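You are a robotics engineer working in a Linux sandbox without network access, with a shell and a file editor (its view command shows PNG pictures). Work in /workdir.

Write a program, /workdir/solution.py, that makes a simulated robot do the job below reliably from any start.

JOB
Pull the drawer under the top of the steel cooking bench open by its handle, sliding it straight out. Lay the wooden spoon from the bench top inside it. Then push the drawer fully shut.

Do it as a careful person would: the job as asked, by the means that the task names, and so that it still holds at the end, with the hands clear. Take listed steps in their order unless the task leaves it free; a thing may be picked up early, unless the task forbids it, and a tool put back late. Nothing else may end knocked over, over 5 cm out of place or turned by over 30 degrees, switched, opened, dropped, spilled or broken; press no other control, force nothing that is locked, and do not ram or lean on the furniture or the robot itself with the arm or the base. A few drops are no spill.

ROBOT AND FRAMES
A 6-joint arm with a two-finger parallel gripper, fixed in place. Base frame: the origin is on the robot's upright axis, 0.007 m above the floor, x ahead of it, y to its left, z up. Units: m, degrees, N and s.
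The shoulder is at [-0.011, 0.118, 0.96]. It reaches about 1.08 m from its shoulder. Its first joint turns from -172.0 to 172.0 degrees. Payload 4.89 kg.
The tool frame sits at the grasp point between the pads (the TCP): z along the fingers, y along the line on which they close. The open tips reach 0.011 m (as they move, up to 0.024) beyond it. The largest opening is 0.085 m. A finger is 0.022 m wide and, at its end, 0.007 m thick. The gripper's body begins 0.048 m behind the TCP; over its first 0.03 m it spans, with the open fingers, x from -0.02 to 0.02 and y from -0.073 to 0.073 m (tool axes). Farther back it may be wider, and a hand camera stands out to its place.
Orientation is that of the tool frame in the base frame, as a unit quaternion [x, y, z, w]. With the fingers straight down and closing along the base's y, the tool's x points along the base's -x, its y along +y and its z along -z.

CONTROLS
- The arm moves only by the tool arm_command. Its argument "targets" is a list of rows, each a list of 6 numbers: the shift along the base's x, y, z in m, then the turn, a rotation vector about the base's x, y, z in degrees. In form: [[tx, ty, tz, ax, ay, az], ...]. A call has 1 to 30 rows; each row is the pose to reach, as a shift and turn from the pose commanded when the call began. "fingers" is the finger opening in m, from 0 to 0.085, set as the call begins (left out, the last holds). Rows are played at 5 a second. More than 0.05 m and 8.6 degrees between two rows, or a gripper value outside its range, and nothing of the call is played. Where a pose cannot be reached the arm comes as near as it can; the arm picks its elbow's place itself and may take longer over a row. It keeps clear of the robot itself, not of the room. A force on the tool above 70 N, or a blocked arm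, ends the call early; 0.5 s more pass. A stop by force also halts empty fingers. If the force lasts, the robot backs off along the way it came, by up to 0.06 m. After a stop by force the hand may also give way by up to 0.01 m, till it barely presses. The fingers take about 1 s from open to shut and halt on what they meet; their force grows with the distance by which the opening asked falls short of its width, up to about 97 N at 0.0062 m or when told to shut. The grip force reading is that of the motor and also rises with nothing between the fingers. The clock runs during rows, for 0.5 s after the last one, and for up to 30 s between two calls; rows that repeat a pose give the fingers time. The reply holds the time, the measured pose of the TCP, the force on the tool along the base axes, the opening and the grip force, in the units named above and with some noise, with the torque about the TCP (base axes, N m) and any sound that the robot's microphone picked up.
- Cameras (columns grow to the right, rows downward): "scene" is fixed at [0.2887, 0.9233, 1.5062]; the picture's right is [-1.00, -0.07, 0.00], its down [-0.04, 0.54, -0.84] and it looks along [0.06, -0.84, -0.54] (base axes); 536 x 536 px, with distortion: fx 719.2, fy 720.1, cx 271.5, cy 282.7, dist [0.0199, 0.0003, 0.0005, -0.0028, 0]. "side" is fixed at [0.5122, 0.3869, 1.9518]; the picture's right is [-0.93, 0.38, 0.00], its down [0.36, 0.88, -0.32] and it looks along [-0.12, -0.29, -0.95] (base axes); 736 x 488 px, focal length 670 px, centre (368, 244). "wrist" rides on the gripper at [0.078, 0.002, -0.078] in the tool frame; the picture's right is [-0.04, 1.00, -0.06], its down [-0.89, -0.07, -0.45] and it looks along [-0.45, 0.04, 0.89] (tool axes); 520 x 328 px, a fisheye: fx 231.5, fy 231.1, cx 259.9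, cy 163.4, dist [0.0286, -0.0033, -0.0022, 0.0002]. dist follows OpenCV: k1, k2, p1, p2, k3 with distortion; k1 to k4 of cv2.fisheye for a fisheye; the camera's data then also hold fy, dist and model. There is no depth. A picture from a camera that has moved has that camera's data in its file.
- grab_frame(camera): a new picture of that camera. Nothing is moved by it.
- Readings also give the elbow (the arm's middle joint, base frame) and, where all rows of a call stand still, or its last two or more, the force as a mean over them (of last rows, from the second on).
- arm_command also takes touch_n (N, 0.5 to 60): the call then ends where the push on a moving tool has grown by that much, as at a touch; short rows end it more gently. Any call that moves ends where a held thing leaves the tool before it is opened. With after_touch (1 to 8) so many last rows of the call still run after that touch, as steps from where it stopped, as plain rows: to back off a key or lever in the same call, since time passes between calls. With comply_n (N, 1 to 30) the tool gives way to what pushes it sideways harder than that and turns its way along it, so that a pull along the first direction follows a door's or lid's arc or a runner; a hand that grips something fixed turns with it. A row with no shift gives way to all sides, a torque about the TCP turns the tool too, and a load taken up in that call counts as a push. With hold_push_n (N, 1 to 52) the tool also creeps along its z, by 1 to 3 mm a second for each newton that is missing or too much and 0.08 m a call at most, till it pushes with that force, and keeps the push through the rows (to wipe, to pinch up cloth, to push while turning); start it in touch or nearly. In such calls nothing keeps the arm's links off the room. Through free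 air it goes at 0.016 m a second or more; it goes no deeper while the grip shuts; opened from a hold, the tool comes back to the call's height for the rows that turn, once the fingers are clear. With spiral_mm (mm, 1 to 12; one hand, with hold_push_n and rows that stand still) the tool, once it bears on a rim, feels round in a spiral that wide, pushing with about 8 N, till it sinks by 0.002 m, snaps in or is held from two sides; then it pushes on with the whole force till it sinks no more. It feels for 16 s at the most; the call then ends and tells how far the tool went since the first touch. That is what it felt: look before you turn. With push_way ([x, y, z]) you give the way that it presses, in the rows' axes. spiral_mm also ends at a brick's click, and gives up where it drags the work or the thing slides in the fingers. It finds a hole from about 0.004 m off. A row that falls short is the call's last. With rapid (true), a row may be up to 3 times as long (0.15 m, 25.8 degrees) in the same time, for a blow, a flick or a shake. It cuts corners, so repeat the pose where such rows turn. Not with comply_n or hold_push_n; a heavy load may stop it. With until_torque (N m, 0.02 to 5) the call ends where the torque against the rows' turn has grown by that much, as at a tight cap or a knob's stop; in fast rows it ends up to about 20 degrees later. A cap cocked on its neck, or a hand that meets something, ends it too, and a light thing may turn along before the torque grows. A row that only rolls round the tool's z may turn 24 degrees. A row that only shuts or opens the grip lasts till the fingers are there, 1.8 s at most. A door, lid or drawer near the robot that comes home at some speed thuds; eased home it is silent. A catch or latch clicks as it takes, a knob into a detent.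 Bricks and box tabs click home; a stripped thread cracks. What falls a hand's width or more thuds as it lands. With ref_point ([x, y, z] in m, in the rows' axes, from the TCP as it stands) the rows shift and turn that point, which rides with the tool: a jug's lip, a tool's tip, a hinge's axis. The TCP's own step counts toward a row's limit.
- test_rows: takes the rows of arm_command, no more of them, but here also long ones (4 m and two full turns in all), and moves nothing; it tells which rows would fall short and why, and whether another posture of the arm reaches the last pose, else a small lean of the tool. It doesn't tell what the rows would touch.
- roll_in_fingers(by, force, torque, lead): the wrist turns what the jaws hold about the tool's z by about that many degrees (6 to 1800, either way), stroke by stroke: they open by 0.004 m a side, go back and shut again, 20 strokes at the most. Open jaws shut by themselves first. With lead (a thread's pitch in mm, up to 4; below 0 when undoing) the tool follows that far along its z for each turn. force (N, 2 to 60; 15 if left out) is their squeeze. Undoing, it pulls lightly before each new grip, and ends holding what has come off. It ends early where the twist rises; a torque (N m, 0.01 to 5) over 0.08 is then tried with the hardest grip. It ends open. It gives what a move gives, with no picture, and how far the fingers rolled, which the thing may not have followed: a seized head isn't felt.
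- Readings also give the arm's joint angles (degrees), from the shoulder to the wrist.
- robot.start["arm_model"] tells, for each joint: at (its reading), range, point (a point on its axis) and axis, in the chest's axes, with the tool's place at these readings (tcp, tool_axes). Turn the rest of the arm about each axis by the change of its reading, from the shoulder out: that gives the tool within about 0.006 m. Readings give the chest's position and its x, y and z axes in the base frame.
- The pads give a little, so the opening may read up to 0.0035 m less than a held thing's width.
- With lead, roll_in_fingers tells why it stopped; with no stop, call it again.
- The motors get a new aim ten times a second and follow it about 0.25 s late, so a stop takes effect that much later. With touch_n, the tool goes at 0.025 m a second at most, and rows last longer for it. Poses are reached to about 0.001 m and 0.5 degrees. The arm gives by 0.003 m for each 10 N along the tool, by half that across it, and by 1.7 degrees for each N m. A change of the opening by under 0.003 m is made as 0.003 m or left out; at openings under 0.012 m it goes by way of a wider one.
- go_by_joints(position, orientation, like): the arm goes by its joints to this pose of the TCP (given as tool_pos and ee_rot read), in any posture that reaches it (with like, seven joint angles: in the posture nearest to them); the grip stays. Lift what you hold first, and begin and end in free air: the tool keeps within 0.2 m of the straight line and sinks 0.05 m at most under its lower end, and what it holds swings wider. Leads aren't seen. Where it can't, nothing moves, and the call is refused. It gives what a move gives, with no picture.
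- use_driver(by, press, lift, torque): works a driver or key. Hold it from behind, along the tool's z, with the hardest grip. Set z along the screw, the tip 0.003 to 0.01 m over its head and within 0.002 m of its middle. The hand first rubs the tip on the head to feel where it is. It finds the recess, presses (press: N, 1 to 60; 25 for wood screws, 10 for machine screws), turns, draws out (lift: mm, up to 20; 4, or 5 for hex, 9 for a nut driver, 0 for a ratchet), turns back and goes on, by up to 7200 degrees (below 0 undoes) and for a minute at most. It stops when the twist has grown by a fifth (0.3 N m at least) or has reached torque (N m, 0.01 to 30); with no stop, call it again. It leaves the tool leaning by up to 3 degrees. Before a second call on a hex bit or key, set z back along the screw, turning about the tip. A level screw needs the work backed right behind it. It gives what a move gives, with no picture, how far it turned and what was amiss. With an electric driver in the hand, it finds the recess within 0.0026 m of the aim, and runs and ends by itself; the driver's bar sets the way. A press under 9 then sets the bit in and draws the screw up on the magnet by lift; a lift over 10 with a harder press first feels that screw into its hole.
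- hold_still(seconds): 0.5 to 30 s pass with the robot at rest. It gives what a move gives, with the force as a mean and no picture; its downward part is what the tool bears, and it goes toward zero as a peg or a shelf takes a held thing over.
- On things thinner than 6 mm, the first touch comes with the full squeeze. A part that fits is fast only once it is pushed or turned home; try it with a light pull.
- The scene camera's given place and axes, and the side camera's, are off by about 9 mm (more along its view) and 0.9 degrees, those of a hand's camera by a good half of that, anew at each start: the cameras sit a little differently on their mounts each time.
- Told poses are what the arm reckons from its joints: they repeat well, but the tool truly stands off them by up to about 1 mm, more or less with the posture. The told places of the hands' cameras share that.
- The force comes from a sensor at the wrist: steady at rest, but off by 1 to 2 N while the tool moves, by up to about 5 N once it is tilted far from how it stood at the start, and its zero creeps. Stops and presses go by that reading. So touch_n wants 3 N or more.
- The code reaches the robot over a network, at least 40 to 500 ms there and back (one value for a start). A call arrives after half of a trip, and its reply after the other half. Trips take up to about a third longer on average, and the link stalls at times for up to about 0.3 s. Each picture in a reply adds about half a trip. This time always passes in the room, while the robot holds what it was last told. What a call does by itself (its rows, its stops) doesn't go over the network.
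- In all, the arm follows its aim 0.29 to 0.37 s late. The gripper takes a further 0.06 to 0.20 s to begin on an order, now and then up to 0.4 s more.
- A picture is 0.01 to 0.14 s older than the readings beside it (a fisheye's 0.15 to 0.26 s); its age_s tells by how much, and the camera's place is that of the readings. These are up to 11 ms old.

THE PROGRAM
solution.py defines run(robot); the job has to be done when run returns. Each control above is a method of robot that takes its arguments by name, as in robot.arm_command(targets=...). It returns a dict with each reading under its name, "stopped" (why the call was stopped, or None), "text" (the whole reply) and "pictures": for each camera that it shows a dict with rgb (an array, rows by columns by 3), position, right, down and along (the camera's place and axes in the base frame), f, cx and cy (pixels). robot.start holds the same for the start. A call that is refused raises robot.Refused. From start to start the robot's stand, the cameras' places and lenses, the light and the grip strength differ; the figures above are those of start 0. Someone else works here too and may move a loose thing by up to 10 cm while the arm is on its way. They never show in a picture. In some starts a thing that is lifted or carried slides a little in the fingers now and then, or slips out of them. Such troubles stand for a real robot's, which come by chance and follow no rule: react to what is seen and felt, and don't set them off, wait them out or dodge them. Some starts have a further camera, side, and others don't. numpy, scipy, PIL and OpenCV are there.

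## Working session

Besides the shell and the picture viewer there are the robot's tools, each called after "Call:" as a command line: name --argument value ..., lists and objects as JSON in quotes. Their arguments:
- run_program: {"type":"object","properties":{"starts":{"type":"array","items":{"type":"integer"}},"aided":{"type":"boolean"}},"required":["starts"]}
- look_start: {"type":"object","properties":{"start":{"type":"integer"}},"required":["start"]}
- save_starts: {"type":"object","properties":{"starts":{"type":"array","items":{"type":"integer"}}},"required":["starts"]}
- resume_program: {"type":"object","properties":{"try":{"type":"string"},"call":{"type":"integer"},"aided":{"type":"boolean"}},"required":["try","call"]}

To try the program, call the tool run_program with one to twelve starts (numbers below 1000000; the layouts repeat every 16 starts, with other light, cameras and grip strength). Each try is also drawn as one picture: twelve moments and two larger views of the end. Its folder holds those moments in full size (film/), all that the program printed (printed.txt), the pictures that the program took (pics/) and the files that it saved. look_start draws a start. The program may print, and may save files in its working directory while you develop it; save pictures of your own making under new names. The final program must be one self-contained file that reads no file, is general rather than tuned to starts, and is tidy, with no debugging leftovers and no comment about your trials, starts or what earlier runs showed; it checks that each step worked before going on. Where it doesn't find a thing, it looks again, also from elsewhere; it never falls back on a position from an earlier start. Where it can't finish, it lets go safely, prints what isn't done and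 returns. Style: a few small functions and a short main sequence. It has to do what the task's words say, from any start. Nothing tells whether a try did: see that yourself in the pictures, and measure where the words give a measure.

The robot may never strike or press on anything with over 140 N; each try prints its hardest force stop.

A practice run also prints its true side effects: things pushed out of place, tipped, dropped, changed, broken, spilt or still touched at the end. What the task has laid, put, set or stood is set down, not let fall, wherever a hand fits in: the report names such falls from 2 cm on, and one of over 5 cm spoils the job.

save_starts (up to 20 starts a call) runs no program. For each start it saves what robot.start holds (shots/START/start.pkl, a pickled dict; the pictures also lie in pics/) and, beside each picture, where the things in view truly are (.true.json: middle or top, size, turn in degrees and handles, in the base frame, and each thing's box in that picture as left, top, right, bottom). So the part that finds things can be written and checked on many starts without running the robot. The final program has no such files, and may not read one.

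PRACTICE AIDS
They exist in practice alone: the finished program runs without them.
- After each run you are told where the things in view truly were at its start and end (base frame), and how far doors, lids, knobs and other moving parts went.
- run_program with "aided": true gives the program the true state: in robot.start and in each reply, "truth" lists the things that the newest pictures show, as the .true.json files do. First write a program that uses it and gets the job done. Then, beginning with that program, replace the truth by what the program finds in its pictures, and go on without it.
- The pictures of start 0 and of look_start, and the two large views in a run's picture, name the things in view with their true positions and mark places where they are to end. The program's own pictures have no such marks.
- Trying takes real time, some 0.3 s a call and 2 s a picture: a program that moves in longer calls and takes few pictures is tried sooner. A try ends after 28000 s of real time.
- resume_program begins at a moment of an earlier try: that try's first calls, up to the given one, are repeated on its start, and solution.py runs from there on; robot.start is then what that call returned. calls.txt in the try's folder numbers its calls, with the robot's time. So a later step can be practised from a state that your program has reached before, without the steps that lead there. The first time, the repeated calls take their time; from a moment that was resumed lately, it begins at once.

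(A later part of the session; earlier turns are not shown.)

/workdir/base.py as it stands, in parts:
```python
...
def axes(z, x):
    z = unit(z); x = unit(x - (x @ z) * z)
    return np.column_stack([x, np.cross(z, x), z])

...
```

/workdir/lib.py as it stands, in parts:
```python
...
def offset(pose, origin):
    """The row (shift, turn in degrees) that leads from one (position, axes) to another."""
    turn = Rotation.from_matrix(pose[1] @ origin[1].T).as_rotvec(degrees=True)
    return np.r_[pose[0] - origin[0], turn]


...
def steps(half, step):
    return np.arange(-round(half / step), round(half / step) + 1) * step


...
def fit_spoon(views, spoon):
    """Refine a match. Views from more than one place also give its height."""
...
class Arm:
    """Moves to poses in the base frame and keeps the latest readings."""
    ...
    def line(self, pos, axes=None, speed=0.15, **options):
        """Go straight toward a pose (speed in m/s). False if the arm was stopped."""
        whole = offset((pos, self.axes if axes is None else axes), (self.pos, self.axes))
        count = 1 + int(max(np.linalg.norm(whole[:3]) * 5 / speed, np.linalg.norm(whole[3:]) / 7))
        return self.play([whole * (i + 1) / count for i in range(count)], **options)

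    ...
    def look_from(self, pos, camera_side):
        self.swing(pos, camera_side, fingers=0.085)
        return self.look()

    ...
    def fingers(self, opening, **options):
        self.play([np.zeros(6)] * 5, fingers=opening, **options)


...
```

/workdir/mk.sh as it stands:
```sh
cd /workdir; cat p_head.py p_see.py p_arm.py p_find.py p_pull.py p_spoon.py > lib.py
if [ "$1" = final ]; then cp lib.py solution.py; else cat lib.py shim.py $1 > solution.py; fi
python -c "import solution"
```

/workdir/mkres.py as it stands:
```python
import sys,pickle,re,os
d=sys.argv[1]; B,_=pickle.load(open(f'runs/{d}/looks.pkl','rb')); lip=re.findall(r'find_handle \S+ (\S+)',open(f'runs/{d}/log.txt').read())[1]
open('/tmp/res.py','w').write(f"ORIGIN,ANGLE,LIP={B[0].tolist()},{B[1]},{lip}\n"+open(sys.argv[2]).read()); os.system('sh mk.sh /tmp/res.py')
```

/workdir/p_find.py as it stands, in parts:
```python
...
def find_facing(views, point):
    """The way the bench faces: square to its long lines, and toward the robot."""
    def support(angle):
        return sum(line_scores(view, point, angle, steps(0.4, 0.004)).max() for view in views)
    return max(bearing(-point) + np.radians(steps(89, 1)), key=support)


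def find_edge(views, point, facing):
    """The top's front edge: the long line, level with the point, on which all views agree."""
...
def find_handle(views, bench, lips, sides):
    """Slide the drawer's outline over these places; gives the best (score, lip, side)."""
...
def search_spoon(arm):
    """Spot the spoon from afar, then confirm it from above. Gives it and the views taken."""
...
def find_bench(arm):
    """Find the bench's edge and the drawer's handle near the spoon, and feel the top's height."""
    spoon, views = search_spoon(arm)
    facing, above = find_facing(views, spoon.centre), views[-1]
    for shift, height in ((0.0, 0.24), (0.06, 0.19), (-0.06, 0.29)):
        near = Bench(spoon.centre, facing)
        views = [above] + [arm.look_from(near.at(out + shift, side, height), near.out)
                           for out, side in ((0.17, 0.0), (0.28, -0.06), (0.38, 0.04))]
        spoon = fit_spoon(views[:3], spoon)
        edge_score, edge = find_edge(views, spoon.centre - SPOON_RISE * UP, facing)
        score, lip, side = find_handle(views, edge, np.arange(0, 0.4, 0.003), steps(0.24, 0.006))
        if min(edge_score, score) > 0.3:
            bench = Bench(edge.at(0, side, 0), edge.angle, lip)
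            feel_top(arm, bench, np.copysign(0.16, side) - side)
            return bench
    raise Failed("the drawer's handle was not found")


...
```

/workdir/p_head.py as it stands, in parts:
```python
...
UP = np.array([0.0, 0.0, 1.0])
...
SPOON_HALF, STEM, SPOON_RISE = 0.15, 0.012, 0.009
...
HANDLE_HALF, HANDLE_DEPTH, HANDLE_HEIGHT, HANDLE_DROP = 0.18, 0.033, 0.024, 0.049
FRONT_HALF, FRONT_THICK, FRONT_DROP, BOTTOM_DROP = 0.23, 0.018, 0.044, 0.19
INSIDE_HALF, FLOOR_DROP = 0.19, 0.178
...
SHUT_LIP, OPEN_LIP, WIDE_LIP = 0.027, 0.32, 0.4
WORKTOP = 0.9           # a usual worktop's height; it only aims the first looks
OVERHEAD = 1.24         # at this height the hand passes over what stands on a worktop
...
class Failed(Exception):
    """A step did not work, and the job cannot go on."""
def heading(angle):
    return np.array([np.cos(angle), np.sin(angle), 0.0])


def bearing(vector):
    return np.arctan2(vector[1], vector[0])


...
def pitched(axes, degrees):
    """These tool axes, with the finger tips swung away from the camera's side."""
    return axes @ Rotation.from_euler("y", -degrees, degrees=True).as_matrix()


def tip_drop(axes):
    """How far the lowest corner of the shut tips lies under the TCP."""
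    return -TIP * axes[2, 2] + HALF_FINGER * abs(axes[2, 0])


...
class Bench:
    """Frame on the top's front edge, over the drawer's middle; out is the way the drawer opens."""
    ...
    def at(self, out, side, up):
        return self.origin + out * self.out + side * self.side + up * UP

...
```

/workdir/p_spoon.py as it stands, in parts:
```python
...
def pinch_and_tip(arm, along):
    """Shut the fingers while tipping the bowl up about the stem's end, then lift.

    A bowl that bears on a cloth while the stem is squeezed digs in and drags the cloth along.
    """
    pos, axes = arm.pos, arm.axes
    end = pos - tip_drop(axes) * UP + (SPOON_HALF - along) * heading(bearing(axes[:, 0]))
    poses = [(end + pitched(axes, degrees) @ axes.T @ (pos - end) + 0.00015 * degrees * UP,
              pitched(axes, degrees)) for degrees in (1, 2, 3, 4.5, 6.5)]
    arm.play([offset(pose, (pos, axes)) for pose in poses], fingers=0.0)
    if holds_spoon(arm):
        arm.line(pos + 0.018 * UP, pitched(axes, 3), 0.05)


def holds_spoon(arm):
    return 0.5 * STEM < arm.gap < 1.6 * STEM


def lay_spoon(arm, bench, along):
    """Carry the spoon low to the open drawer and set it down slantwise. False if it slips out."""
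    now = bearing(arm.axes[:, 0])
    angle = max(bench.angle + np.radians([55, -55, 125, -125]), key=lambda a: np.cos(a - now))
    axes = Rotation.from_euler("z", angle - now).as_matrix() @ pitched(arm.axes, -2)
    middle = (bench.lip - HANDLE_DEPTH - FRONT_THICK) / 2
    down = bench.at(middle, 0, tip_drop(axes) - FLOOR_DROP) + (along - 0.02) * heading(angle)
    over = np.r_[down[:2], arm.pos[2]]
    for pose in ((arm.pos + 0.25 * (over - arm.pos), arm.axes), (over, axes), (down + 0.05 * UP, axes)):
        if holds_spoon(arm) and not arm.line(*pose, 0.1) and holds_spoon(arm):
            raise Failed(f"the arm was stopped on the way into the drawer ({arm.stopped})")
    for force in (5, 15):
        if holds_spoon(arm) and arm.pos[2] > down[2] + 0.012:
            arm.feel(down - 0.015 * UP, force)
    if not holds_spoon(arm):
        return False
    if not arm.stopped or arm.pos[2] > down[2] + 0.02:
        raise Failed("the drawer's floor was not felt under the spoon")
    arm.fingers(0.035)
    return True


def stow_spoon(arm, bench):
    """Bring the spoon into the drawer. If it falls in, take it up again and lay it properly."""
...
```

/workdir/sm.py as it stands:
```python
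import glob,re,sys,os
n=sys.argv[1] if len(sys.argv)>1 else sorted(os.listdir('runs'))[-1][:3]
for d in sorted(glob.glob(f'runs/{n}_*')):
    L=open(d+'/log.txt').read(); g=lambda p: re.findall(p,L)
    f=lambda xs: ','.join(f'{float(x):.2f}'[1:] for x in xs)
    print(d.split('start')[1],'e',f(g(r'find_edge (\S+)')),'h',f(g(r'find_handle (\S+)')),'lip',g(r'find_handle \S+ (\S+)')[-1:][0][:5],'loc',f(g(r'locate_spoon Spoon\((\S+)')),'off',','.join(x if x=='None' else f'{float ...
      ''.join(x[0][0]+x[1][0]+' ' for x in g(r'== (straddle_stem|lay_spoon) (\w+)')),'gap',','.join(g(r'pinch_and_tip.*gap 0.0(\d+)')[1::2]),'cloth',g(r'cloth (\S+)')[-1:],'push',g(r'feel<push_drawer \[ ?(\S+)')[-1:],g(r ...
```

View /workdir/runs/019_start135/film.png

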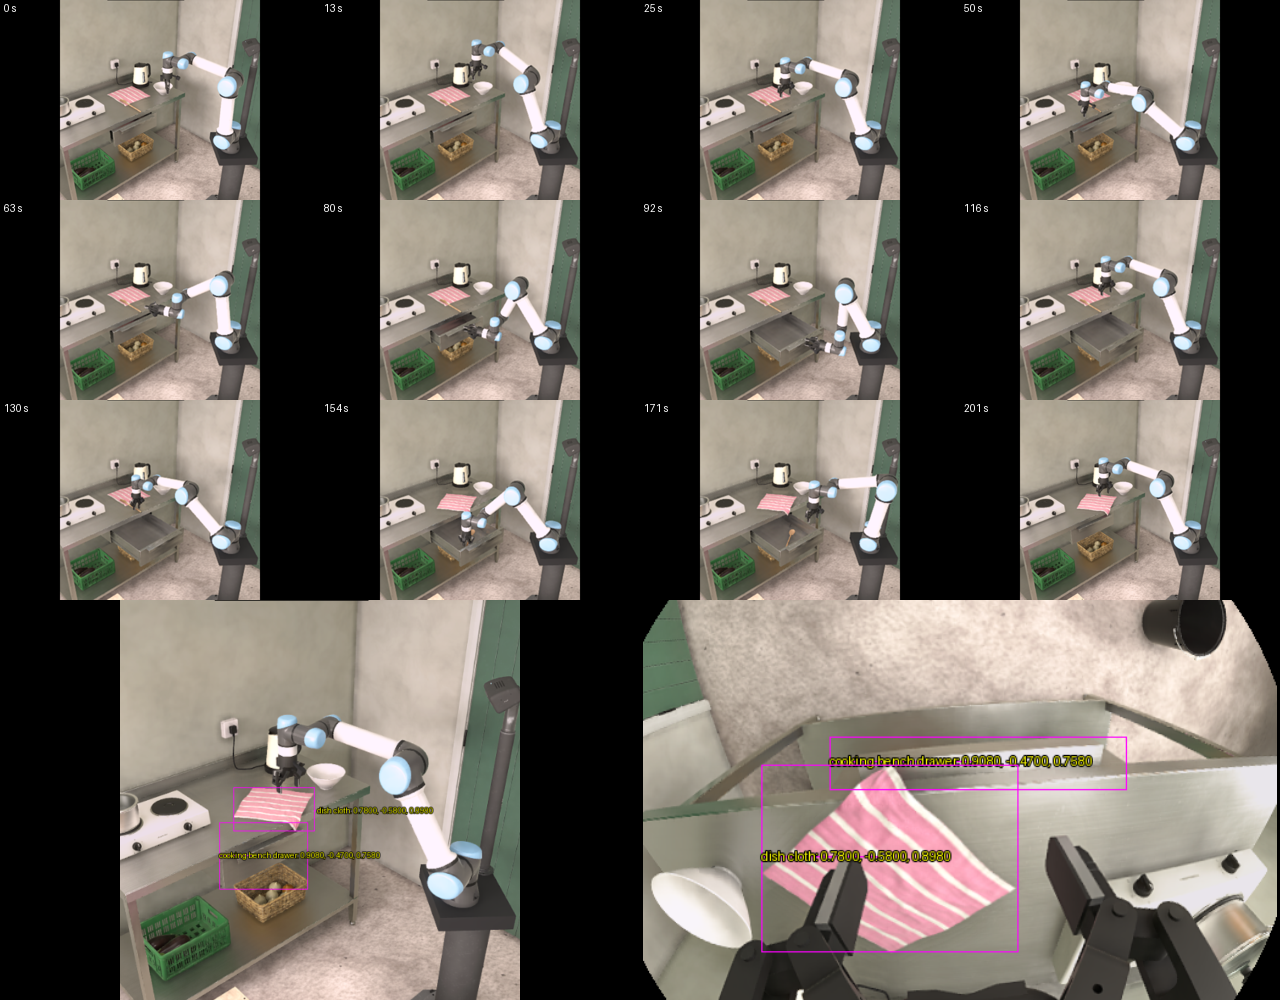

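```bash
cd /workdir && for d in runs/019_*; do echo $d $(grep -o 'HAND [^t]*t[0-9]*' $d/log.txt | sed 's/HAND//; s/\.//g; s/  */ /g' | tr '\n' ' '); done; grep -B3 -A10 'left the tool' runs/019_start132/log.txt | cut -c1-200; grep 'draw_handle' runs/019_start131/log.txt runs/019_start137/log.txt | cut -c1-170
```

```text
runs/019_start127 [-33 1 18] t6 [-32 0 18] t3 [-33 1 18] t3 [-32 0 18] t2 [-32 1 18] t2 [-32 1 19] t1 [-32 1 19] t13
runs/019_start131 [-18 0 19] t7 [-18 0 18] t5 [-19 0 18] t4 [-18 0 18] t3 [-18 0 19] t3 [-18 -0 18] t3 [-18 2 19] t13
runs/019_start132 [-32 0 18] t7 [-31 0 18] t4 [-42 -4 39] t11 [-31 -0 19] t12 [-32 -0 19] t11 [-32 -0 19] t11 [-32 -1 21] t9 [-31 -0 21] t9 [-32 0 18] t6 [-32 -1 19] t0
runs/019_start135 [-33 -0 19] t6 [-33 -1 19] t4 [-33 0 26] t7 [-33 -0 25] t8 [-33 -0 25] t8 [-33 -0 22] t6 [-34 -0 22] t0
runs/019_start136 [-34 1 18] t6 [-34 1 18] t3 [-34 1 18] t3 [-34 -0 18] t2 [-34 -0 18] t2 [-33 -1 19] t1 [-34 -1 19] t0
runs/019_start137 [-37 0 19] t7 [-37 0 19] t4 [-37 0 19] t4 [-37 0 19] t3 [-37 0 19] t3 [-37 -0 20] t3 [-37 1 20] t13
runs/019_start138 [-22 0 18] t7 [-23 0 17] t5 [-22 1 17] t5 [-22 1 17] t4 [-23 1 18] t3 [-23 -1 18] t1 [-23 -1 18] t0
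runs/019_start139 [-9 -0 18] t7 [-9 0 18] t4 [-9 -0 18] t4 [-9 0 18] t3 [-9 -1 18] t3 [-9 -0 18] t1 [-9 -1 18] t0
runs/019_start140 [-19 1 19] t6 [-18 1 19] t3 [-18 0 19] t3 [-18 -1 20] t2 [-18 0 19] t1 [-18 -1 20] t1 [-18 -1 20] t0
runs/019_start141 [-23 0 18] t7 [-23 -0 19] t5 [-23 0 19] t5 [-24 -0 19] t1 [-23 0 19] t1 [-24 1 19] t1 [-24 1 19] t0
runs/019_start142 [-40 1 19] t6 [-41 1 18] t3 [-40 0 18] t3 [-39 -0 19] t5 [-40 -0 19] t5 [-40 0 18] t6 [-40 -0 18] t0
runs/019_start146 [-32 -1 19] t7 [-32 0 19] t4 [-32 -0 19] t4 [-32 -0 19] t5 [-31 -0 20] t6 [-32 -0 19] t6 [-31 -1 19] t0
== straddle_stem 0.0900
142.2 pinch_and_tip<stow_spoon [-0.0574  0.077   0.0326] F [-0.4 -0.2  0.2] gap 0.0124 [-59  14 107 126  93  35] HAND [-32.   0.  18.] t7
143.4 pinch_and_tip<stow_spoon [-0.0598  0.0777  0.0432] F [-0.7  0.1 -0.7] gap 0.0124 [-60  14 104 121  92  34] HAND [-31.   0.  18.] t4
145.4 lay_spoon<stow_spoon [0.0075 0.044  0.043 ] F [-0.4 -0.5  0.4] gap 0.0 [-53  12 107 122  92  41] HAND [-42.  -4.  39.] t11 stopped in row 4: the held thing left the tool; the commanded pose is n
== lay_spoon False
146.9 stow_spoon [0.0077 0.0443 0.1106] F [-0.4 -0.3  0.3] gap 0.0 [-53   8 101 112  92  41]
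149.8 swing<look_from [0.0995 0.0494 0.2386] F [ 0.2 -0.1 -0.1] gap 0.0849 [-47  -1  90  90  90  47]
150.9 swing<look_from [0.0999 0.0508 0.2398] F [ 0.  -0.3  0.9] gap 0.0849 [-47  -1  90  90  90  47]
TRUE  spoon [-0.0959  0.0493  0.0088] yaw 0.0 tilt 11
== fit_spoon Spoon(0.94 [ 0.4749 -0.4603  0.9142] 85.4)
== match_spoon Spoon(0.94 [ 0.4749 -0.4603  0.9142] 85.4)
== fit_spoon Spoon(0.67 [ 0.4715 -0.5328  0.7362] 265.3)
== match_spoon Spoon(0.67 [ 0.4715 -0.5328  0.7362] 265.3)
== locate_spoon Spoon(0.94 [ 0.4749 -0.4603  0.9142] 85.4)
runs/019_start131/log.txt:72.3 fingers<draw_handle [ 0.0333 -0.0996 -0.0615] F [2.2 3.  2.4] gap 0.0241 [-50  40 114  65 -92 -90]
runs/019_start131/log.txt:73.9 draw_handle<pull_drawer [ 0.0544 -0.1003 -0.0613] F [-39.4  -3.7  -0.9] gap 0.0241 [-47  40 115  66 -97 -90]
runs/019_start131/log.txt:75.8 draw_handle<pull_drawer [ 0.1099 -0.1003 -0.0614] F [-38.6   0.8   1.1] gap 0.0241 [ -41   39  118   68 -103  -90]
runs/019_start131/log.txt:78.6 draw_handle<pull_drawer [ 0.2016 -0.1003 -0.0614] F [-39.4  -0.8   0.7] gap 0.0241 [ -29   38  121   70 -114  -90]
runs/019_start131/log.txt:81.4 draw_handle<pull_drawer [ 0.2938 -0.1005 -0.0613] F [-39.5   2.2   0.7] gap 0.0241 [ -17   38  120   69 -127  -90]
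runs/019_start131/log.txt:84.2 draw_handle<pull_drawer [ 0.3855 -0.1007 -0.0614] F [-39.6   1.8   3.9] gap 0.0241 [  -4   40  117   67 -140  -91]
runs/019_start131/log.txt:== draw_handle None
runs/019_start137/log.txt:77.4 fingers<draw_handle [ 0.0626 -0.1001 -0.0608] F [ 0.3 -5.6  3.4] gap 0.0235 [   8   44  104   58 -100  -90]
runs/019_start137/log.txt:79.0 draw_handle<pull_drawer [ 0.0954 -0.1001 -0.061 ] F [-1.4 -3.5  1.8] gap 0.0235 [  11   43  106   59 -103  -90]
runs/019_start137/log.txt:81.1 draw_handle<pull_drawer [ 0.1462 -0.1005 -0.0611] F [-1.4 -6.2  4.3] gap 0.0235 [  17   42  108   60 -108  -90]
runs/019_start137/log.txt:83.8 draw_handle<pull_drawer [ 0.2297 -0.1006 -0.0609] F [ 1.3 -6.3  3.9] gap 0.0235 [  26   41  110   62 -118  -90]
runs/019_start137/log.txt:86.4 draw_handle<pull_drawer [ 0.3144 -0.1011 -0.0609] F [-1.8 -7.4  8.5] gap 0.0235 [  36   42  109   61 -128  -91]
runs/019_start137/log.txt:89.2 draw_handle<pull_drawer [ 0.3985 -0.1014 -0.061 ] F [-2.3 -7.8  9.6] gap 0.0235 [  46   43  106   59 -138  -90]
runs/019_start137/log.txt:== draw_handle None
```

```bash
cd /workdir && for d in runs/019_*; do echo $d $(grep -B1 'find_edge' $d/log.txt | grep -o 'fit_spoon Spoon([0-9.]*') $(grep -o 'search_spoon Spoon([0-9.]*' $d/log.txt); done
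python - <<'E'
import re
s=open('p_spoon.py').read()
s=s.replace("""        arm.line(pos + 0.018 * UP, pitched(axes, 3), 0.05)
""","""        arm.line(pos + 0.04 * UP, pitched(axes, CARRY_TILT), 0.05)
""")
old=s[s.index('def lay_spoon'):s.index('    for force in (5, 15)')]
new='''def lay_spoon(arm, bench, along):
    """Carry the spoon to the open drawer and set it down slantwise. False if it slips out."""
    now = bearing(arm.axes[:, 0])
    angle = max(bench.angle + np.radians([55, -55, 125, -125]), key=lambda a: np.cos(a - now))
    turned = Rotation.from_euler("z", angle - now).as_matrix() @ arm.axes
    flat = pitched(turned, 1 - CARRY_TILT)
    middle = (bench.lip - HANDLE_DEPTH - FRONT_THICK) / 2
    down = bench.at(middle, 0, tip_drop(flat) - FLOOR_DROP) + (along - 0.02) * heading(angle)
    over = np.r_[down[:2], arm.pos[2]]
    clear = arm.pos + 0.25 * (over - arm.pos)
    for pose in ((clear, arm.axes), (over, turned), (down + 0.05 * UP, flat)):
        if holds_spoon(arm) and not arm.line(*pose, 0.1) and holds_spoon(arm):
            raise Failed(f"the arm was stopped on the way into the drawer ({arm.stopped})")
'''
s=s.replace(old,new)
open('p_spoon.py','w').write(s)
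s=open('p_head.py').read()
s=s.replace("WORKTOP = 0.9 ","CARRY_TILT = 12         # degrees; keeps the bowl off the bench even if the spoon sags in the grip\nWORKTOP = 0.9 ")
open('p_head.py','w').write(s)
s=open('p_find.py').read()
old=s[s.index('    spoon, views = search_spoon(arm)\n'):s.index('            bench = Bench(edge.at')]
new='''    for shift, height in ((0.0, 0.24), (0.06, 0.19), (-0.06, 0.29)):
        spoon, views = search_spoon(arm)
        near = Bench(spoon.centre, find_facing(views, spoon.centre))
        views = views[-1:] + [arm.look_from(near.at(out + shift, side, height), near.out)
                              for out, side in ((0.17, 0.0), (0.28, -0.06), (0.38, 0.04))]
        spoon = fit_spoon(views[:3], spoon)
        edge_score, edge = find_edge(views, spoon.centre - SPOON_RISE * UP, near.angle)
        score, lip, side = find_handle(views, edge, np.arange(0, 0.4, 0.003), steps(0.24, 0.006))
        if spoon.score > 0.65 and min(edge_score, score) > 0.3:
'''
s=s.replace(old,new)
open('p_find.py','w').write(s)
E
sh mk.sh
```

```text
runs/019_start127 fit_spoon Spoon(0.91 search_spoon Spoon(0.90
runs/019_start131 fit_spoon Spoon(0.92 search_spoon Spoon(0.91
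runs/019_start132 fit_spoon Spoon(0.92 search_spoon Spoon(0.90
runs/019_start135 fit_spoon Spoon(0.91 search_spoon Spoon(0.90
runs/019_start136 fit_spoon Spoon(0.91 search_spoon Spoon(0.90
runs/019_start137 fit_spoon Spoon(0.92 search_spoon Spoon(0.91
runs/019_start138 fit_spoon Spoon(0.92 search_spoon Spoon(0.89
runs/019_start139 fit_spoon Spoon(0.91 search_spoon Spoon(0.90
runs/019_start140 fit_spoon Spoon(0.91 search_spoon Spoon(0.88
runs/019_start141 fit_spoon Spoon(0.91 search_spoon Spoon(0.90
runs/019_start142 fit_spoon Spoon(0.90 search_spoon Spoon(0.91
runs/019_start146 fit_spoon Spoon(0.90 search_spoon Spoon(0.89
```

Call:
run_program --starts '[135,132,143,144,145,147,148,149,150,151,154,155]' --aided true

```text
start 135: the program ran to its end; ended at 201 s after 80 calls; force stops 0; side effects: none; picture: runs/020_start135/film.png
truly, at the start (base frame, m): cooking bench drawer middle [0.883, -0.44, 0.758], slid to 0.0394 (shut 0.0, open 0.495); wooden spoon middle [0.839, -0.512, 0.906], turned -50.0 degrees
truly, at the end (base frame, m): cooking bench drawer middle [0.908, -0.47, 0.758], slid to -0.0 (shut 0.0, open 0.495); wooden spoon middle [0.915, -0.523, 0.725], turned -104.0 degrees
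truly, parts that move: cooking bench drawer slides from 0 (shut) to 495 (open) mm: 39.4 at the start, -0 to 374 on the way, -0 at the end; right hot plate heat dial turns from 210 (shut) to 0 (open) degrees: 210 at the start, 210 to 210 on the way, 210 at the end
Done: the spoon lies in the drawer, and the drawer is shut.

start 132: the program ran to its end; ended at 204 s after 79 calls; force stops 0; side effects: none; picture: runs/020_start132/film.png
truly, at the start (base frame, m): cooking bench drawer middle [0.522, -0.535, 0.766], slid to 0.0 (shut 0.0, open 0.495); wooden spoon middle [0.442, -0.516, 0.914], turned -95.0 degrees; noodle bowl middle [0.04, -0.553, 0.951], turned -107.0 degrees; dish cloth middle [0.308, -0.687, 0.907], its own corners [[0.478, -0.545, 0.907], [0.178, -0.518, 0.908], [0.145, -0.82, 0.907], [0.446, -0.846, 0.907]], 100% lying open; kettle switch middle [0.001, -0.685, 0.944], turned to 0.0 degrees (shut 0.0, open 14.0); kettle lid middle [0.045, -0.786, 1.121], turned to -0.0 degrees (shut 0.0, open 82.0)
truly, at the end (base frame, m): cooking bench drawer middle [0.522, -0.535, 0.766], slid to -0.0 (shut 0.0, open 0.495); wooden spoon middle [0.495, -0.579, 0.733], turned -149.0 degrees
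truly, parts that move: cooking bench drawer slides from 0 (shut) to 495 (open) mm: 0 at the start, 0 to 365.3 on the way, -0 at the end; kettle switch turns from 0 (shut) to 14 (open) degrees: 0 at the start, 0 to 0 on the way, 0 at the end; kettle lid turns from 0 (shut) to 82 (open) degrees: -0 at the start, -0 to -0 on the way, -0 at the end; right hot plate heat dial turns from 210 (shut) to 0 (open) degrees: 210 at the start, 210 to 210 on the way, 210 at the end; left hot plate heat dial turns from 210 (shut) to 0 (open) degrees: 210 at the start, 210 to 210 on the way, 210 at the end
Done: the spoon lies in the drawer, and the drawer is shut.

start 143: the program ran to its end; ended at 202 s after 79 calls; force stops 0; side effects: none; picture: runs/020_start143/film.png
truly, at the start (base frame, m): cooking bench drawer middle [0.619, -0.499, 0.768], slid to 0.0485 (shut 0.0, open 0.495); wooden spoon middle [0.543, -0.544, 0.916], turned -83.0 degrees; dish cloth middle [0.445, -0.738, 0.908], its own corners [[0.584, -0.566, 0.908], [0.284, -0.598, 0.909], [0.311, -0.901, 0.908], [0.612, -0.868, 0.908]], 100% lying open; noodle bowl middle [0.1, -0.607, 0.953], turned -93.0 degrees
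truly, at the end (base frame, m): cooking bench drawer middle [0.624, -0.548, 0.768], slid to -0.0 (shut 0.0, open 0.495); wooden spoon middle [0.611, -0.593, 0.734], turned -139.0 degrees
truly, parts that move: cooking bench drawer slides from 0 (shut) to 495 (open) mm: 48.5 at the start, -0 to 373.5 on the way, -0 at the end; right hot plate heat dial turns from 210 (shut) to 0 (open) degrees: 210 at the start, 210 to 210 on the way, 210 at the end; left hot plate heat dial turns from 210 (shut) to 0 (open) degrees: 210 at the start, 210 to 210 on the way, 210 at the end
Done: the spoon lies in the drawer, and the drawer is shut.

start 144: the program ran to its end; ended at 221 s after 97 calls; force stops 0; side effects: none; picture: runs/020_start144/film.png
truly, at the start (base frame, m): cooking bench drawer middle [0.644, 0.026, 0.754], slid to 0.086 (shut 0.0, open 0.495); wooden spoon middle [0.631, -0.083, 0.902], turned -49.0 degrees; dish cloth middle [0.658, -0.298, 0.894], its own corners [[0.677, -0.078, 0.894], [0.446, -0.272, 0.895], [0.638, -0.508, 0.894], [0.869, -0.312, 0.894]], 100% lying open; noodle bowl middle [0.371, -0.41, 0.934], turned 6.0 degrees; kettle lid middle [0.544, -0.555, 1.108], turned to -0.0 degrees (shut 0.0, open 82.0); kettle switch middle [0.441, -0.516, 0.931], turned to 0.0 degrees (shut 0.0, open 14.0); kettle middle [0.522, -0.573, 1.007], turned -139.0 degrees; kettle base middle [0.546, -0.553, 0.905], turned -139.0 degrees; kettle base plug middle [0.791, -0.558, 1.113], turned -139.0 degrees
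truly, at the end (base frame, m): cooking bench drawer middle [0.7, -0.04, 0.754], slid to -0.0 (shut 0.0, open 0.495); wooden spoon middle [0.744, -0.047, 0.717], turned 6.0 degrees
truly, parts that move: cooking bench drawer slides from 0 (shut) to 495 (open) mm: 86 at the start, -0 to 327.1 on the way, -0 at the end; kettle lid turns from 0 (shut) to 82 (open) degrees: -0 at the start, -0 to -0 on the way, -0 at the end; kettle switch turns from 0 (shut) to 14 (open) degrees: 0 at the start, 0 to 0 on the way, 0 at the end; right hot plate heat dial turns from 210 (shut) to 0 (open) degrees: 210 at the start, 210 to 210 on the way, 210 at the end; left hot plate heat dial turns from 210 (shut) to 0 (open) degrees: 210 at the start, 210 to 210 on the way, 210 at the end
Done: the spoon lies in the drawer, and the drawer is shut.

start 145: the program ran to its end; ended at 185 s after 79 calls; force stops 0; side effects: none; picture: runs/020_start145/film.png
truly, at the start (base frame, m): cooking bench drawer middle [0.606, -0.561, 0.766], slid to 0.0 (shut 0.0, open 0.495); wooden spoon middle [0.527, -0.541, 0.914], turned -96.0 degrees; noodle bowl middle [0.152, -0.502, 0.949], turned -112.0 degrees; dish cloth middle [0.389, -0.709, 0.906], its own corners [[0.562, -0.571, 0.906], [0.262, -0.538, 0.907], [0.223, -0.839, 0.906], [0.524, -0.871, 0.906]], 100% lying open
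truly, at the end (base frame, m): cooking bench drawer middle [0.606, -0.561, 0.766], slid to -0.0 (shut 0.0, open 0.495); wooden spoon middle [0.616, -0.605, 0.732], turned -41.0 degrees
truly, parts that move: cooking bench drawer slides from 0 (shut) to 495 (open) mm: 0 at the start, 0 to 363.7 on the way, -0 at the end; right hot plate heat dial turns from 210 (shut) to 0 (open) degrees: 210 at the start, 210 to 210 on the way, 210 at the end; left hot plate heat dial turns from 210 (shut) to 0 (open) degrees: 210 at the start, 210 to 210 on the way, 210 at the end
Done: the spoon lies in the drawer, and the drawer is shut.

start 147: the program ran to its end; ended at 209 s after 79 calls; force stops 0; side effects: none; picture: runs/020_start147/film.png
truly, at the start (base frame, m): cooking bench drawer middle [0.481, -0.629, 0.753], slid to 0.0 (shut 0.0, open 0.495); wooden spoon middle [0.402, -0.607, 0.901], turned -97.0 degrees
truly, at the end (base frame, m): cooking bench drawer middle [0.481, -0.629, 0.753], slid to -0.0 (shut 0.0, open 0.495); wooden spoon middle [0.484, -0.667, 0.719], turned -42.0 degrees
truly, parts that move: cooking bench drawer slides from 0 (shut) to 495 (open) mm: 0 at the start, 0 to 358.3 on the way, -0 at the end; right hot plate heat dial turns from 210 (shut) to 0 (open) degrees: 210 at the start, 210 to 210 on the way, 210 at the end; left hot plate heat dial turns from 210 (shut) to 0 (open) degrees: 210 at the start, 210 to 210 on the way, 210 at the end
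Done: the spoon lies in the drawer, and the drawer is shut.

start 148: the program ran to its end; ended at 199 s after 79 calls; force stops 0; side effects: none; picture: runs/020_start148/film.png
truly, at the start (base frame, m): cooking bench drawer middle [0.522, -0.535, 0.766], slid to 0.0 (shut 0.0, open 0.495); wooden spoon middle [0.442, -0.516, 0.914], turned -95.0 degrees; noodle bowl middle [0.04, -0.553, 0.951], turned -107.0 degrees; dish cloth middle [0.308, -0.687, 0.907], its own corners [[0.478, -0.545, 0.907], [0.178, -0.518, 0.908], [0.145, -0.82, 0.907], [0.446, -0.846, 0.907]], 100% lying open; kettle lid middle [0.045, -0.786, 1.121], turned to -0.0 degrees (shut 0.0, open 82.0); kettle switch middle [0.001, -0.685, 0.944], turned to 0.0 degrees (shut 0.0, open 14.0); kettle middle [0.017, -0.783, 1.02], turned 175.0 degrees; kettle base middle [0.048, -0.786, 0.917], turned 175.0 degrees
truly, at the end (base frame, m): cooking bench drawer middle [0.522, -0.535, 0.766], slid to 0.0 (shut 0.0, open 0.495); wooden spoon middle [0.527, -0.573, 0.733], turned -40.0 degrees
truly, parts that move: cooking bench drawer slides from 0 (shut) to 495 (open) mm: 0 at the start, 0 to 349.1 on the way, 0 at the end; kettle lid turns from 0 (shut) to 82 (open) degrees: -0 at the start, -0 to -0 on the way, -0 at the end; kettle switch turns from 0 (shut) to 14 (open) degrees: 0 at the start, 0 to 0 on the way, 0 at the end; right hot plate heat dial turns from 210 (shut) to 0 (open) degrees: 210 at the start, 210 to 210 on the way, 210 at the end; left hot plate heat dial turns from 210 (shut) to 0 (open) degrees: 210 at the start, 210 to 210 on the way, 210 at the end
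Done: the spoon lies in the drawer, and the drawer is shut.

start 149: the program ran to its end; ended at 188 s after 80 calls; force stops 0; side effects: none; picture: runs/020_start149/film.png
truly, at the start (base frame, m): cooking bench drawer middle [0.858, 0.061, 0.758], slid to 0.0576 (shut 0.0, open 0.495); wooden spoon middle [0.829, -0.026, 0.906], turned -47.0 degrees
truly, at the end (base frame, m): cooking bench drawer middle [0.897, 0.019, 0.758], slid to -0.0 (shut 0.0, open 0.495); wooden spoon middle [0.915, -0.038, 0.724], turned -101.0 degrees
truly, parts that move: cooking bench drawer slides from 0 (shut) to 495 (open) mm: 57.6 at the start, -0 to 371.1 on the way, -0 at the end; right hot plate heat dial turns from 210 (shut) to 0 (open) degrees: 210 at the start, 210 to 210 on the way, 210 at the end; left hot plate heat dial turns from 210 (shut) to 0 (open) degrees: 210 at the start, 210 to 210 on the way, 210 at the end
Done: the spoon lies in the drawer, and the drawer is shut.

start 150: the program ran to its end; ended at 192 s after 80 calls; force stops 0; side effects: none; picture: runs/020_start150/film.png
truly, at the start (base frame, m): cooking bench drawer middle [0.859, 0.079, 0.759], slid to 0.0734 (shut 0.0, open 0.495); wooden spoon middle [0.838, -0.02, 0.908], turned -49.0 degrees
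truly, at the end (base frame, m): cooking bench drawer middle [0.907, 0.023, 0.759], slid to -0.0 (shut 0.0, open 0.495); wooden spoon middle [0.936, -0.019, 0.726], turned -104.0 degrees; right hot plate heat dial middle [1.128, 0.173, 0.942], turned to 210.0 degrees (shut 210.0, open 0.0)
truly, parts that move: cooking bench drawer slides from 0 (shut) to 495 (open) mm: 73.4 at the start, -0 to 377.2 on the way, -0 at the end; right hot plate heat dial turns from 210 (shut) to 0 (open) degrees: 210 at the start, 210 to 210 on the way, 210 at the end; left hot plate heat dial turns from 210 (shut) to 0 (open) degrees: 210 at the start, 210 to 210 on the way, 210 at the end
Done: the spoon lies in the drawer, and the drawer is shut.

start 151: the program ran to its end; ended at 199 s after 80 calls; force stops 0; side effects: none; picture: runs/020_start151/film.png
truly, at the start (base frame, m): cooking bench drawer middle [0.883, -0.44, 0.758], slid to 0.0394 (shut 0.0, open 0.495); wooden spoon middle [0.839, -0.512, 0.906], turned -50.0 degrees
truly, at the end (base frame, m): cooking bench drawer middle [0.908, -0.47, 0.758], slid to -0.0 (shut 0.0, open 0.495); wooden spoon middle [0.919, -0.505, 0.725], turned -105.0 degrees
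truly, parts that move: cooking bench drawer slides from 0 (shut) to 495 (open) mm: 39.4 at the start, -0 to 373.4 on the way, -0 at the end; right hot plate heat dial turns from 210 (shut) to 0 (open) degrees: 210 at the start, 210 to 210 on the way, 210 at the end; left hot plate heat dial turns from 210 (shut) to 0 (open) degrees: 210 at the start, 210 to 210 on the way, 210 at the end
Done: the spoon lies in the drawer, and the drawer is shut.

start 154: the program ran to its end; ended at 188 s after 80 calls; force stops 0; side effects: none; picture: runs/020_start154/film.png
truly, at the start (base frame, m): cooking bench drawer middle [0.061, -0.746, 0.762], slid to 0.0 (shut 0.0, open 0.495); wooden spoon middle [0.008, -0.683, 0.91], turned -131.0 degrees
truly, at the end (base frame, m): cooking bench drawer middle [0.061, -0.746, 0.762], slid to -0.0 (shut 0.0, open 0.495); wooden spoon middle [0.018, -0.765, 0.728], turned 175.0 degrees; right hot plate heat dial middle [0.24, -0.943, 0.944], turned to 210.0 degrees (shut 210.0, open 0.0)
truly, parts that move: cooking bench drawer slides from 0 (shut) to 495 (open) mm: 0 at the start, 0 to 356.5 on the way, -0 at the end; right hot plate heat dial turns from 210 (shut) to 0 (open) degrees: 210 at the start, 210 to 210 on the way, 210 at the end; left hot plate heat dial turns from 210 (shut) to 0 (open) degrees: 210 at the start, 210 to 210 on the way, 210 at the end
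Done: the spoon lies in the drawer, and the drawer is shut.

start 155: the program ran to its end; ended at 189 s after 80 calls; force stops 0; side effects: none; picture: runs/020_start155/film.png
truly, at the start (base frame, m): cooking bench drawer middle [0.644, -0.535, 0.754], slid to 0.0958 (shut 0.0, open 0.495); wooden spoon middle [0.556, -0.61, 0.902], turned -96.0 degrees
truly, at the end (base frame, m): cooking bench drawer middle [0.635, -0.63, 0.754], slid to -0.0 (shut 0.0, open 0.495); wooden spoon middle [0.638, -0.683, 0.72], turned -41.0 degrees
truly, parts that move: cooking bench drawer slides from 0 (shut) to 495 (open) mm: 95.8 at the start, -0 to 376.2 on the way, -0 at the end; right hot plate heat dial turns from 210 (shut) to 0 (open) degrees: 210 at the start, 210 to 210 on the way, 210 at the end; left hot plate heat dial turns from 210 (shut) to 0 (open) degrees: 210 at the start, 210 to 210 on the way, 210 at the end
Done: the spoon lies in the drawer, and the drawer is shut.
```

```bash
cd /workdir && python sm.py 020; for d in runs/020_*; do echo ${d##*start} $(grep -o 'HAND [^t]*t[0-9]*' $d/log.txt | sed 's/HAND//; s/\.//g; s/  */ /g' | tr '\n' ' '); done; grep -A70 'plan_pull' runs/020_start144/log.txt | grep -v '_spoon Spoon' | cut -c1-170; grep -h 'feel<lay_spoon' runs/020_*/log.txt | cut -c1-90
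```

```text
132 e .69 h .43,.68,.61 lip 0.030 loc .94,.90 off 0 s0 lT  gap 124 cloth ['0/7'] push ['0.0455'] ['click'] [] 
135 e .79 h .64,.75,.50 lip 0.030 loc .93,.83 off 7 s0 lT  gap 124 cloth ['0/6'] push ['0.0421'] ['click'] [] 
143 e .75 h .72,.87,.71 lip 0.028 loc .94,.90 off 5 s0 lT  gap 125 cloth ['0/6'] push ['0.043'] ['click'] [] 
144 e .69 h .70,.68,.73 lip 0.028 loc .94,.93,.86 off 1,2 s0 lF s0 lT  gap 121,125 cloth ['1/4'] push ['0.0442'] ['click'] [] {'the held thing left the tool; the comman'}
145 e .67 h .43,.65,.67 lip 0.034 loc .94,.91 off 1 s0 lT  gap 125 cloth ['0/6'] push ['0.0475'] ['click'] [] 
147 e .64 h .45,.75,.67 lip 0.034 loc .93,.90 off 5 s0 lT  gap 122 cloth ['0/7'] push ['0.0463'] ['click'] [] 
148 e .54 h .42,.65,.59 lip 0.032 loc .92,.84 off 9 s0 lT  gap 123 cloth ['0/7'] push ['0.0494'] ['click'] [] 
149 e .71 h .64,.80,.57 lip 0.028 loc .94,.90 off 4 s0 lT  gap 124 cloth ['0/7'] push ['0.0439'] ['click'] [] 
150 e .73 h .73,.64,.59 lip 0.026 loc .93,.85 off -2 s0 lT  gap 123 cloth ['0/7'] push ['0.0442'] ['click'] [] 
151 e .88 h .65,.73,.55 lip 0.028 loc .90,.89 off 5 s0 lT  gap 125 cloth ['0/6'] push ['0.0361'] ['click'] [] 
154 e .72 h .42,.60,.55 lip 0.024 loc .92,.91 off 5 s0 lT  gap 124 cloth ['0/7'] push ['0.0434'] ['click'] [] 
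155 e .54 h .61,.68,.60 lip 0.026 loc .93,.92 off 6 s0 lT  gap 123 cloth ['0/6'] push ['0.0466'] ['click'] [] 
132 [-31 -0 19] t7 [-31 -0 19] t12 [-31 0 19] t12 [-31 -1 20] t11 [-31 -0 19] t1 [-32 -0 20] t2 [-32 -0 20] t0
135 [-33 -0 19] t7 [-32 0 19] t12 [-33 -0 18] t12 [-33 -0 18] t12 [-33 -1 21] t7 [-33 -0 19] t6 [-33 -1 20] t0
143 [-29 0 19] t7 [-29 1 19] t13 [-29 1 19] t13 [-29 -1 18] t12 [-29 -1 18] t2 [-29 -1 18] t2 [-29 -1 19] t0
144 [-39 0 28] t9 [-36 0 41] t11 [-54 14 69] t176 [-48 0 18] t173 [-48 1 18] t167 [-48 1 18] t167 [-47 0 24] t173 [-47 0 24] t171 [-48 1 17] t173 [-49 1 19] t172
145 [-29 -0 18] t7 [-30 -1 18] t12 [-30 0 18] t12 [-26 -0 36] t12 [-28 -0 31] t15 [-28 0 23] t6 [-29 0 22] t13
147 [-30 -0 19] t7 [-30 -0 19] t12 [-29 0 19] t12 [-30 -0 19] t12 [-30 0 18] t3 [-30 0 19] t3 [-30 2 20] t13
148 [-28 0 18] t7 [-27 0 19] t12 [-27 -0 18] t12 [-28 0 18] t12 [-27 0 18] t3 [-27 0 19] t4 [-28 -0 20] t0
149 [-40 -0 19] t6 [-40 -0 19] t11 [-40 -0 19] t11 [-40 0 20] t10 [-40 1 19] t5 [-40 0 19] t6 [-40 0 19] t0
150 [-26 -0 19] t7 [-25 -0 19] t12 [-25 -0 18] t12 [-26 -0 19] t12 [-25 -0 19] t3 [-25 -0 19] t3 [-26 2 20] t13
151 [-23 -0 19] t6 [-23 -1 19] t12 [-23 -1 19] t12 [-22 0 19] t12 [-23 -0 19] t2 [-23 0 19] t1 [-23 0 19] t0
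154 [-38 -0 19] t7 [-37 -0 19] t12 [-38 -0 19] t12 [-38 1 18] t12 [-38 1 18] t3 [-37 0 18] t2 [-38 2 19] t13
155 [-25 -0 19] t7 [-25 0 19] t12 [-25 -0 19] t12 [-25 -0 19] t11 [-25 -1 19] t2 [-25 -1 19] t3 [-25 -1 19] t0
== plan_pull -0.1300 0.8727 0.3600
54.9 swing<pull_drawer [ 0.2141 -0.1304  0.1504] F [-0.9  0.2 -0.9] gap 0.0 [ 21  13  90 103  90  70]
56.0 swing<pull_drawer [ 0.214  -0.1304  0.1504] F [-1.2  0.2 -1. ] gap 0.0 [ 21  13  90 103  90  70]
62.2 change_posture<pull_drawer [ 0.2137 -0.1295  0.1501] F [1.2 0.3 0.3] gap 0.0 [  34   10  117   37 -123  -90]
63.5 move<reach_handle [ 0.1983 -0.13    0.1001] F [ 1.2 -0.1  0. ] gap 0.0441 [  32   15  120   45 -121  -90]
66.2 move<reach_handle [ 0.198  -0.1306 -0.0606] F [1.8 0.4 0. ] gap 0.0441 [  31   37  124   70 -121  -90]
67.7 move<reach_handle [ 0.1637 -0.1296 -0.0614] F [ 2.2  0.5 -0.3] gap 0.0441 [  26   36  125   70 -116  -90]
72.9 feel<reach_handle [ 0.1132 -0.1305 -0.061 ] F [2.  0.4 0. ] gap 0.0441 [  19   36  125   70 -109  -90]
75.4 fingers<draw_handle [ 0.1133 -0.13   -0.0612] F [2.8 1.8 0.4] gap 0.0238 [  19   36  125   72 -108  -90]
76.9 draw_handle<pull_drawer [ 0.1345 -0.1302 -0.0616] F [-7.2 -0.8 -0.3] gap 0.0238 [  22   37  125   72 -112  -90]
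78.6 draw_handle<pull_drawer [ 0.1712 -0.1298 -0.0615] F [-4.9  5.4 -0.2] gap 0.0238 [  28   37  124   71 -118  -90]
80.8 draw_handle<pull_drawer [ 0.2329 -0.1292 -0.0615] F [-7.1  1.7  1.4] gap 0.0238 [  37   37  122   70 -127  -90]
83.1 draw_handle<pull_drawer [ 0.2944 -0.1291 -0.0612] F [-6.6  4.9  2.6] gap 0.0238 [  46   38  119   68 -136  -90]
85.4 draw_handle<pull_drawer [ 0.3558 -0.1285 -0.0614] F [-6.8  1.4 -0.1] gap 0.0238 [  54   40  114   65 -144  -90]
== draw_handle None
88.1 fingers<pull_drawer [ 0.3559 -0.1285 -0.0614] F [2.1 0.6 0.6] gap 0.0406 [  54   40  114   64 -144  -90]
89.4 move<pull_drawer [ 0.399  -0.1282 -0.0614] F [ 1.2  0.8 -0.6] gap 0.0406 [  58   41  111   62 -147  -89]
91.6 move<pull_drawer [ 0.3994 -0.1284  0.1387] F [ 2.2  0.2 -0.4] gap 0.0406 [  58   20  106   35 -147  -89]
93.9 move<pull_drawer [ 0.2136 -0.1296  0.1504] F [ 2.   0.7 -0.2] gap 0.0406 [  33   10  117   37 -122  -89]
99.1 change_posture<pull_drawer [ 0.214  -0.1305  0.1501] F [-0.2 -0.4 -0.4] gap 0.0406 [ 21  13  90 103  90  70]
104.2 swing<look_from [0.4055 0.0504 0.2209] F [-0.5 -0.3 -1.1] gap 0.0846 [ 39 -12 105  93  90  89]
105.3 swing<look_from [0.4066 0.0506 0.2195] F [-0.6 -0.3 -0.2] gap 0.0846 [ 39 -12 106  94  90  89]
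TRUE  spoon [-0.1514  0.0759  0.0099] yaw 0.0 tilt 3
== find_handle 0.6787 0.3545 0.0000
111.3 swing<look_from [0.1    0.0497 0.2403] F [ 0.  -0.4 -0.6] gap 0.0846 [ -1  -9 100  91  90  48]
112.4 swing<look_from [0.1001 0.0496 0.2402] F [-0.1 -0.2 -0.3] gap 0.0846 [ -1  -9 100  91  90  48]
TRUE  spoon [-0.1514  0.0759  0.0099] yaw 0.0 tilt 3
117.2 swing<look_from [-0.0619  0.0781  0.1095] F [-0.1  0.1 -0.9] gap 0.0846 [-17   4 107 111  90  33]
118.3 swing<look_from [-0.0618  0.077   0.1104] F [ 0.1  0.  -0.9] gap 0.0846 [-17   4 107 111  90  33]
TRUE  spoon [-0.1514  0.0759  0.0099] yaw 0.0 tilt 3 cloth 0/7
120.3 move<straddle_stem [-0.0531  0.0769  0.0542] F [-0.3  0.5 -0.1] gap 0.0449 [-16   6 113 120  90  33]
122.2 feel<straddle_stem [-0.0539  0.0772  0.03  ] F [-0.1 -0.2 -0.6] gap 0.0449 [-16   8 115 124  90  33]
124.1 fingers<straddle_stem [-0.0539  0.0772  0.03  ] F [-0.2 -0.4 -0.8] gap 0.0449 [-16   8 115 124  90  33]
TRUE  spoon [-0.1514  0.0759  0.0099] yaw 0.0 tilt 3 cloth 0/7
== stem_offset 0.0013
125.5 move<straddle_stem [-0.0538  0.076   0.0299] F [ 0.1  0.2 -0.6] gap 0.0449 [-16   8 115 124  90  33]
127.8 fingers<straddle_stem [-0.0539  0.076   0.03  ] F [-0.1 -0.  -0.8] gap 0.0226 [-16   8 115 123  90  33]
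130.1 feel<straddle_stem [-0.0539  0.0768  0.0246] F [-0.2 -0.4  0.1] gap 0.0226 [-16   9 115 124  90  33] stopped in row 8: the force on the tool changed by as much as w
131.2 move<straddle_stem [-0.0539  0.0767  0.0246] F [-0.4 -0.  -0.3] gap 0.0226 [-16   9 115 124  90  33]
== straddle_stem 0.0900
133.0 pinch_and_tip<stow_spoon [-0.0503  0.0767  0.0329] F [-0.1  0.3 -1.6] gap 0.0121 [-14   7 119 130  94  35] HAND [-39.   0.  28.] t9
134.7 pinch_and_tip<stow_spoon [-0.0532  0.077   0.0648] F [ 0.   0.4 -1.1] gap 0.0121 [-13   3 118 131  97  36] HAND [-36.   0.  41.] t11
135.7 lay_spoon<stow_spoon [-0.0348  0.0753  0.0643] F [0.4 0.5 0. ] gap 0.0 [-11   2 120 131  97  37] HAND [-54.  14.  69.] t176 stopped in row 2: the held thing left th
== lay_spoon False
137.0 stow_spoon [-0.0346  0.0752  0.1098] F [ 0.9  0.1 -1.7] gap 0.0 [-11  -1 116 124  97  37]
140.7 swing<look_from [0.1005 0.051  0.2409] F [-0.6  0.2 -1.1] gap 0.0846 [ -1  -9 100  91  90  48]
141.8 swing<look_from [0.0996 0.0498 0.2395] F [-0.5  0.5 -0.6] gap 0.0846 [ -2  -9 100  91  90  48]
TRUE  spoon [-0.1611  0.0552  0.0069] yaw 5.0 tilt 176
146.6 swing<look_from [-0.0636  0.0659  0.1107] F [ 0.1  0.7 -1. ] gap 0.0846 [-16   5 106 111  90  28]
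147.7 swing<look_from [-0.0638  0.0668  0.1109] F [ 0.2 -0.3 -1.1] gap 0.0846 [-16   5 105 110  90  28]
TRUE  spoon [-0.1611  0.0552  0.0069] yaw 5.0 tilt 176 cloth 1/4
149.7 move<straddle_stem [-0.054   0.0686  0.0536] F [-0.6 -0.1  0. ] gap 0.0449 [-16   7 112 120  90  28]
151.6 feel<straddle_stem [-0.0539  0.0677  0.0294] F [-0.   0.3 -0.5] gap 0.0449 [-16   9 114 123  90  28]
153.4 fingers<straddle_stem [-0.0539  0.0677  0.0295] F [-0.1  0.3 -0.3] gap 0.0449 [-16   9 114 123  90  28]
TRUE  spoon [-0.1611  0.0552  0.0069] yaw 5.0 tilt 176 cloth 1/4
== stem_offset 0.0015
154.8 move<straddle_stem [-0.0542  0.0664  0.0296] F [-0.8 -0.2 -0.4] gap 0.0449 [-16  10 114 123  90  29]
157.4 feel<lay_spoon [ 0.2108 -0.0576 -0.1555] F [-0.5 -0.4  0.4] gap 0.0124 [-30  33 112 
152.4 feel<lay_spoon [ 0.2164 -0.0574 -0.1558] F [-0.4 -0.2  1.5] gap 0.012 [-24  42  97 1
152.8 feel<lay_spoon [ 0.2159 -0.0578 -0.1551] F [ 0.1 -0.1  1.6] gap 0.0125 [-28  36 107 
177.0 feel<lay_spoon [ 0.1915  0.0578 -0.156 ] F [0.6 1.5 3. ] gap 0.0121 [  8  23 140 164
142.8 feel<lay_spoon [ 0.2134  0.057  -0.1516] F [0.7 0.4 2.5] gap 0.0122 [-33  31 117 150
161.4 feel<lay_spoon [ 0.2108  0.0575 -0.1545] F [-0.4  0.1  0.5] gap 0.0122 [-49  27 130 
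153.3 feel<lay_spoon [ 0.2052  0.0568 -0.155 ] F [ 0.  -0.6  0.4] gap 0.0123 [-38  24 131 
144.6 feel<lay_spoon [ 0.2152 -0.0574 -0.1556] F [-0.1  0.4  1.3] gap 0.0119 [ 18  47  86 
149.4 feel<lay_spoon [ 0.2157 -0.0574 -0.155 ] F [-0.6  0.1  1. ] gap 0.0123 [ 18  50  80 
151.2 feel<lay_spoon [ 0.2155 -0.0571 -0.1559] F [-0.2 -0.4  0.4] gap 0.0125 [-24  42  97 
144.5 feel<lay_spoon [ 0.2062 -0.0581 -0.1553] F [ 0.1 -0.   1.5] gap 0.0124 [-73  35 110 
146.8 feel<lay_spoon [ 0.2148  0.058  -0.1553] F [-0.5 -0.4  0.1] gap 0.0123 [-37  38 107 
```

```bash
cd /workdir && sed -i 's/arm.line(pos + 0.04 \* UP, pitched(axes, CARRY_TILT), 0.05)/arm.line(pos + 0.065 * UP, pitched(axes, CARRY_TILT), 0.06)/' p_spoon.py
cat > res.py <<'E'
def _run(robot):
    arm=Arm(robot); b=Bench(np.array(ORIGIN),ANGLE,LIP); _S['b']=b
    pinch_and_tip(arm,0.09)
    line=arm.line; n=[0]
    def cut(pos,axes=None,speed=0.15,**o):
        n[0]+=1
        if n[0]==2:
            w=offset((pos,axes),(arm.pos,arm.axes))*SHARE
            line(arm.pos+w[:3],Rotation.from_rotvec(w[3:],degrees=True).as_matrix()@arm.axes,speed)
            arm.fingers(0.03); arm.fingers(0.0); return False
        return line(pos,axes,speed,**o)
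    arm.line=cut
    lay_spoon(arm,b,0.09)
    arm.line(np.r_[arm.pos[:2], b.origin[2] + 0.11])
    try: stow_spoon(arm,b)
    except Failed as e: print(e)
SHARE=0.52
E
python mkres.py 020_start143 res.py; grep -n 'move<straddle\|pinch' runs/020_start143/log.txt | cut -c1-60; sed -n 54,60p runs/020_start143/calls.txt
```

```text
67:124.0 move<straddle_stem [-0.0626  0.0773  0.0546] F [-0.
72:129.6 move<straddle_stem [-0.0629  0.0722  0.0289] F [0.1
75:135.7 move<straddle_stem [-0.0629  0.0742  0.0246] F [-0.
77:137.6 pinch_and_tip<stow_spoon [-0.0599  0.0736  0.0329] 
78:139.3 pinch_and_tip<stow_spoon [-0.0623  0.0747  0.0651] 
54 131.9 s arm_command
55 134.6 s arm_command
56 135.7 s arm_command
57 137.6 s arm_command
58 139.3 s arm_command
59 141.0 s arm_command
60 144.3 s arm_command
```

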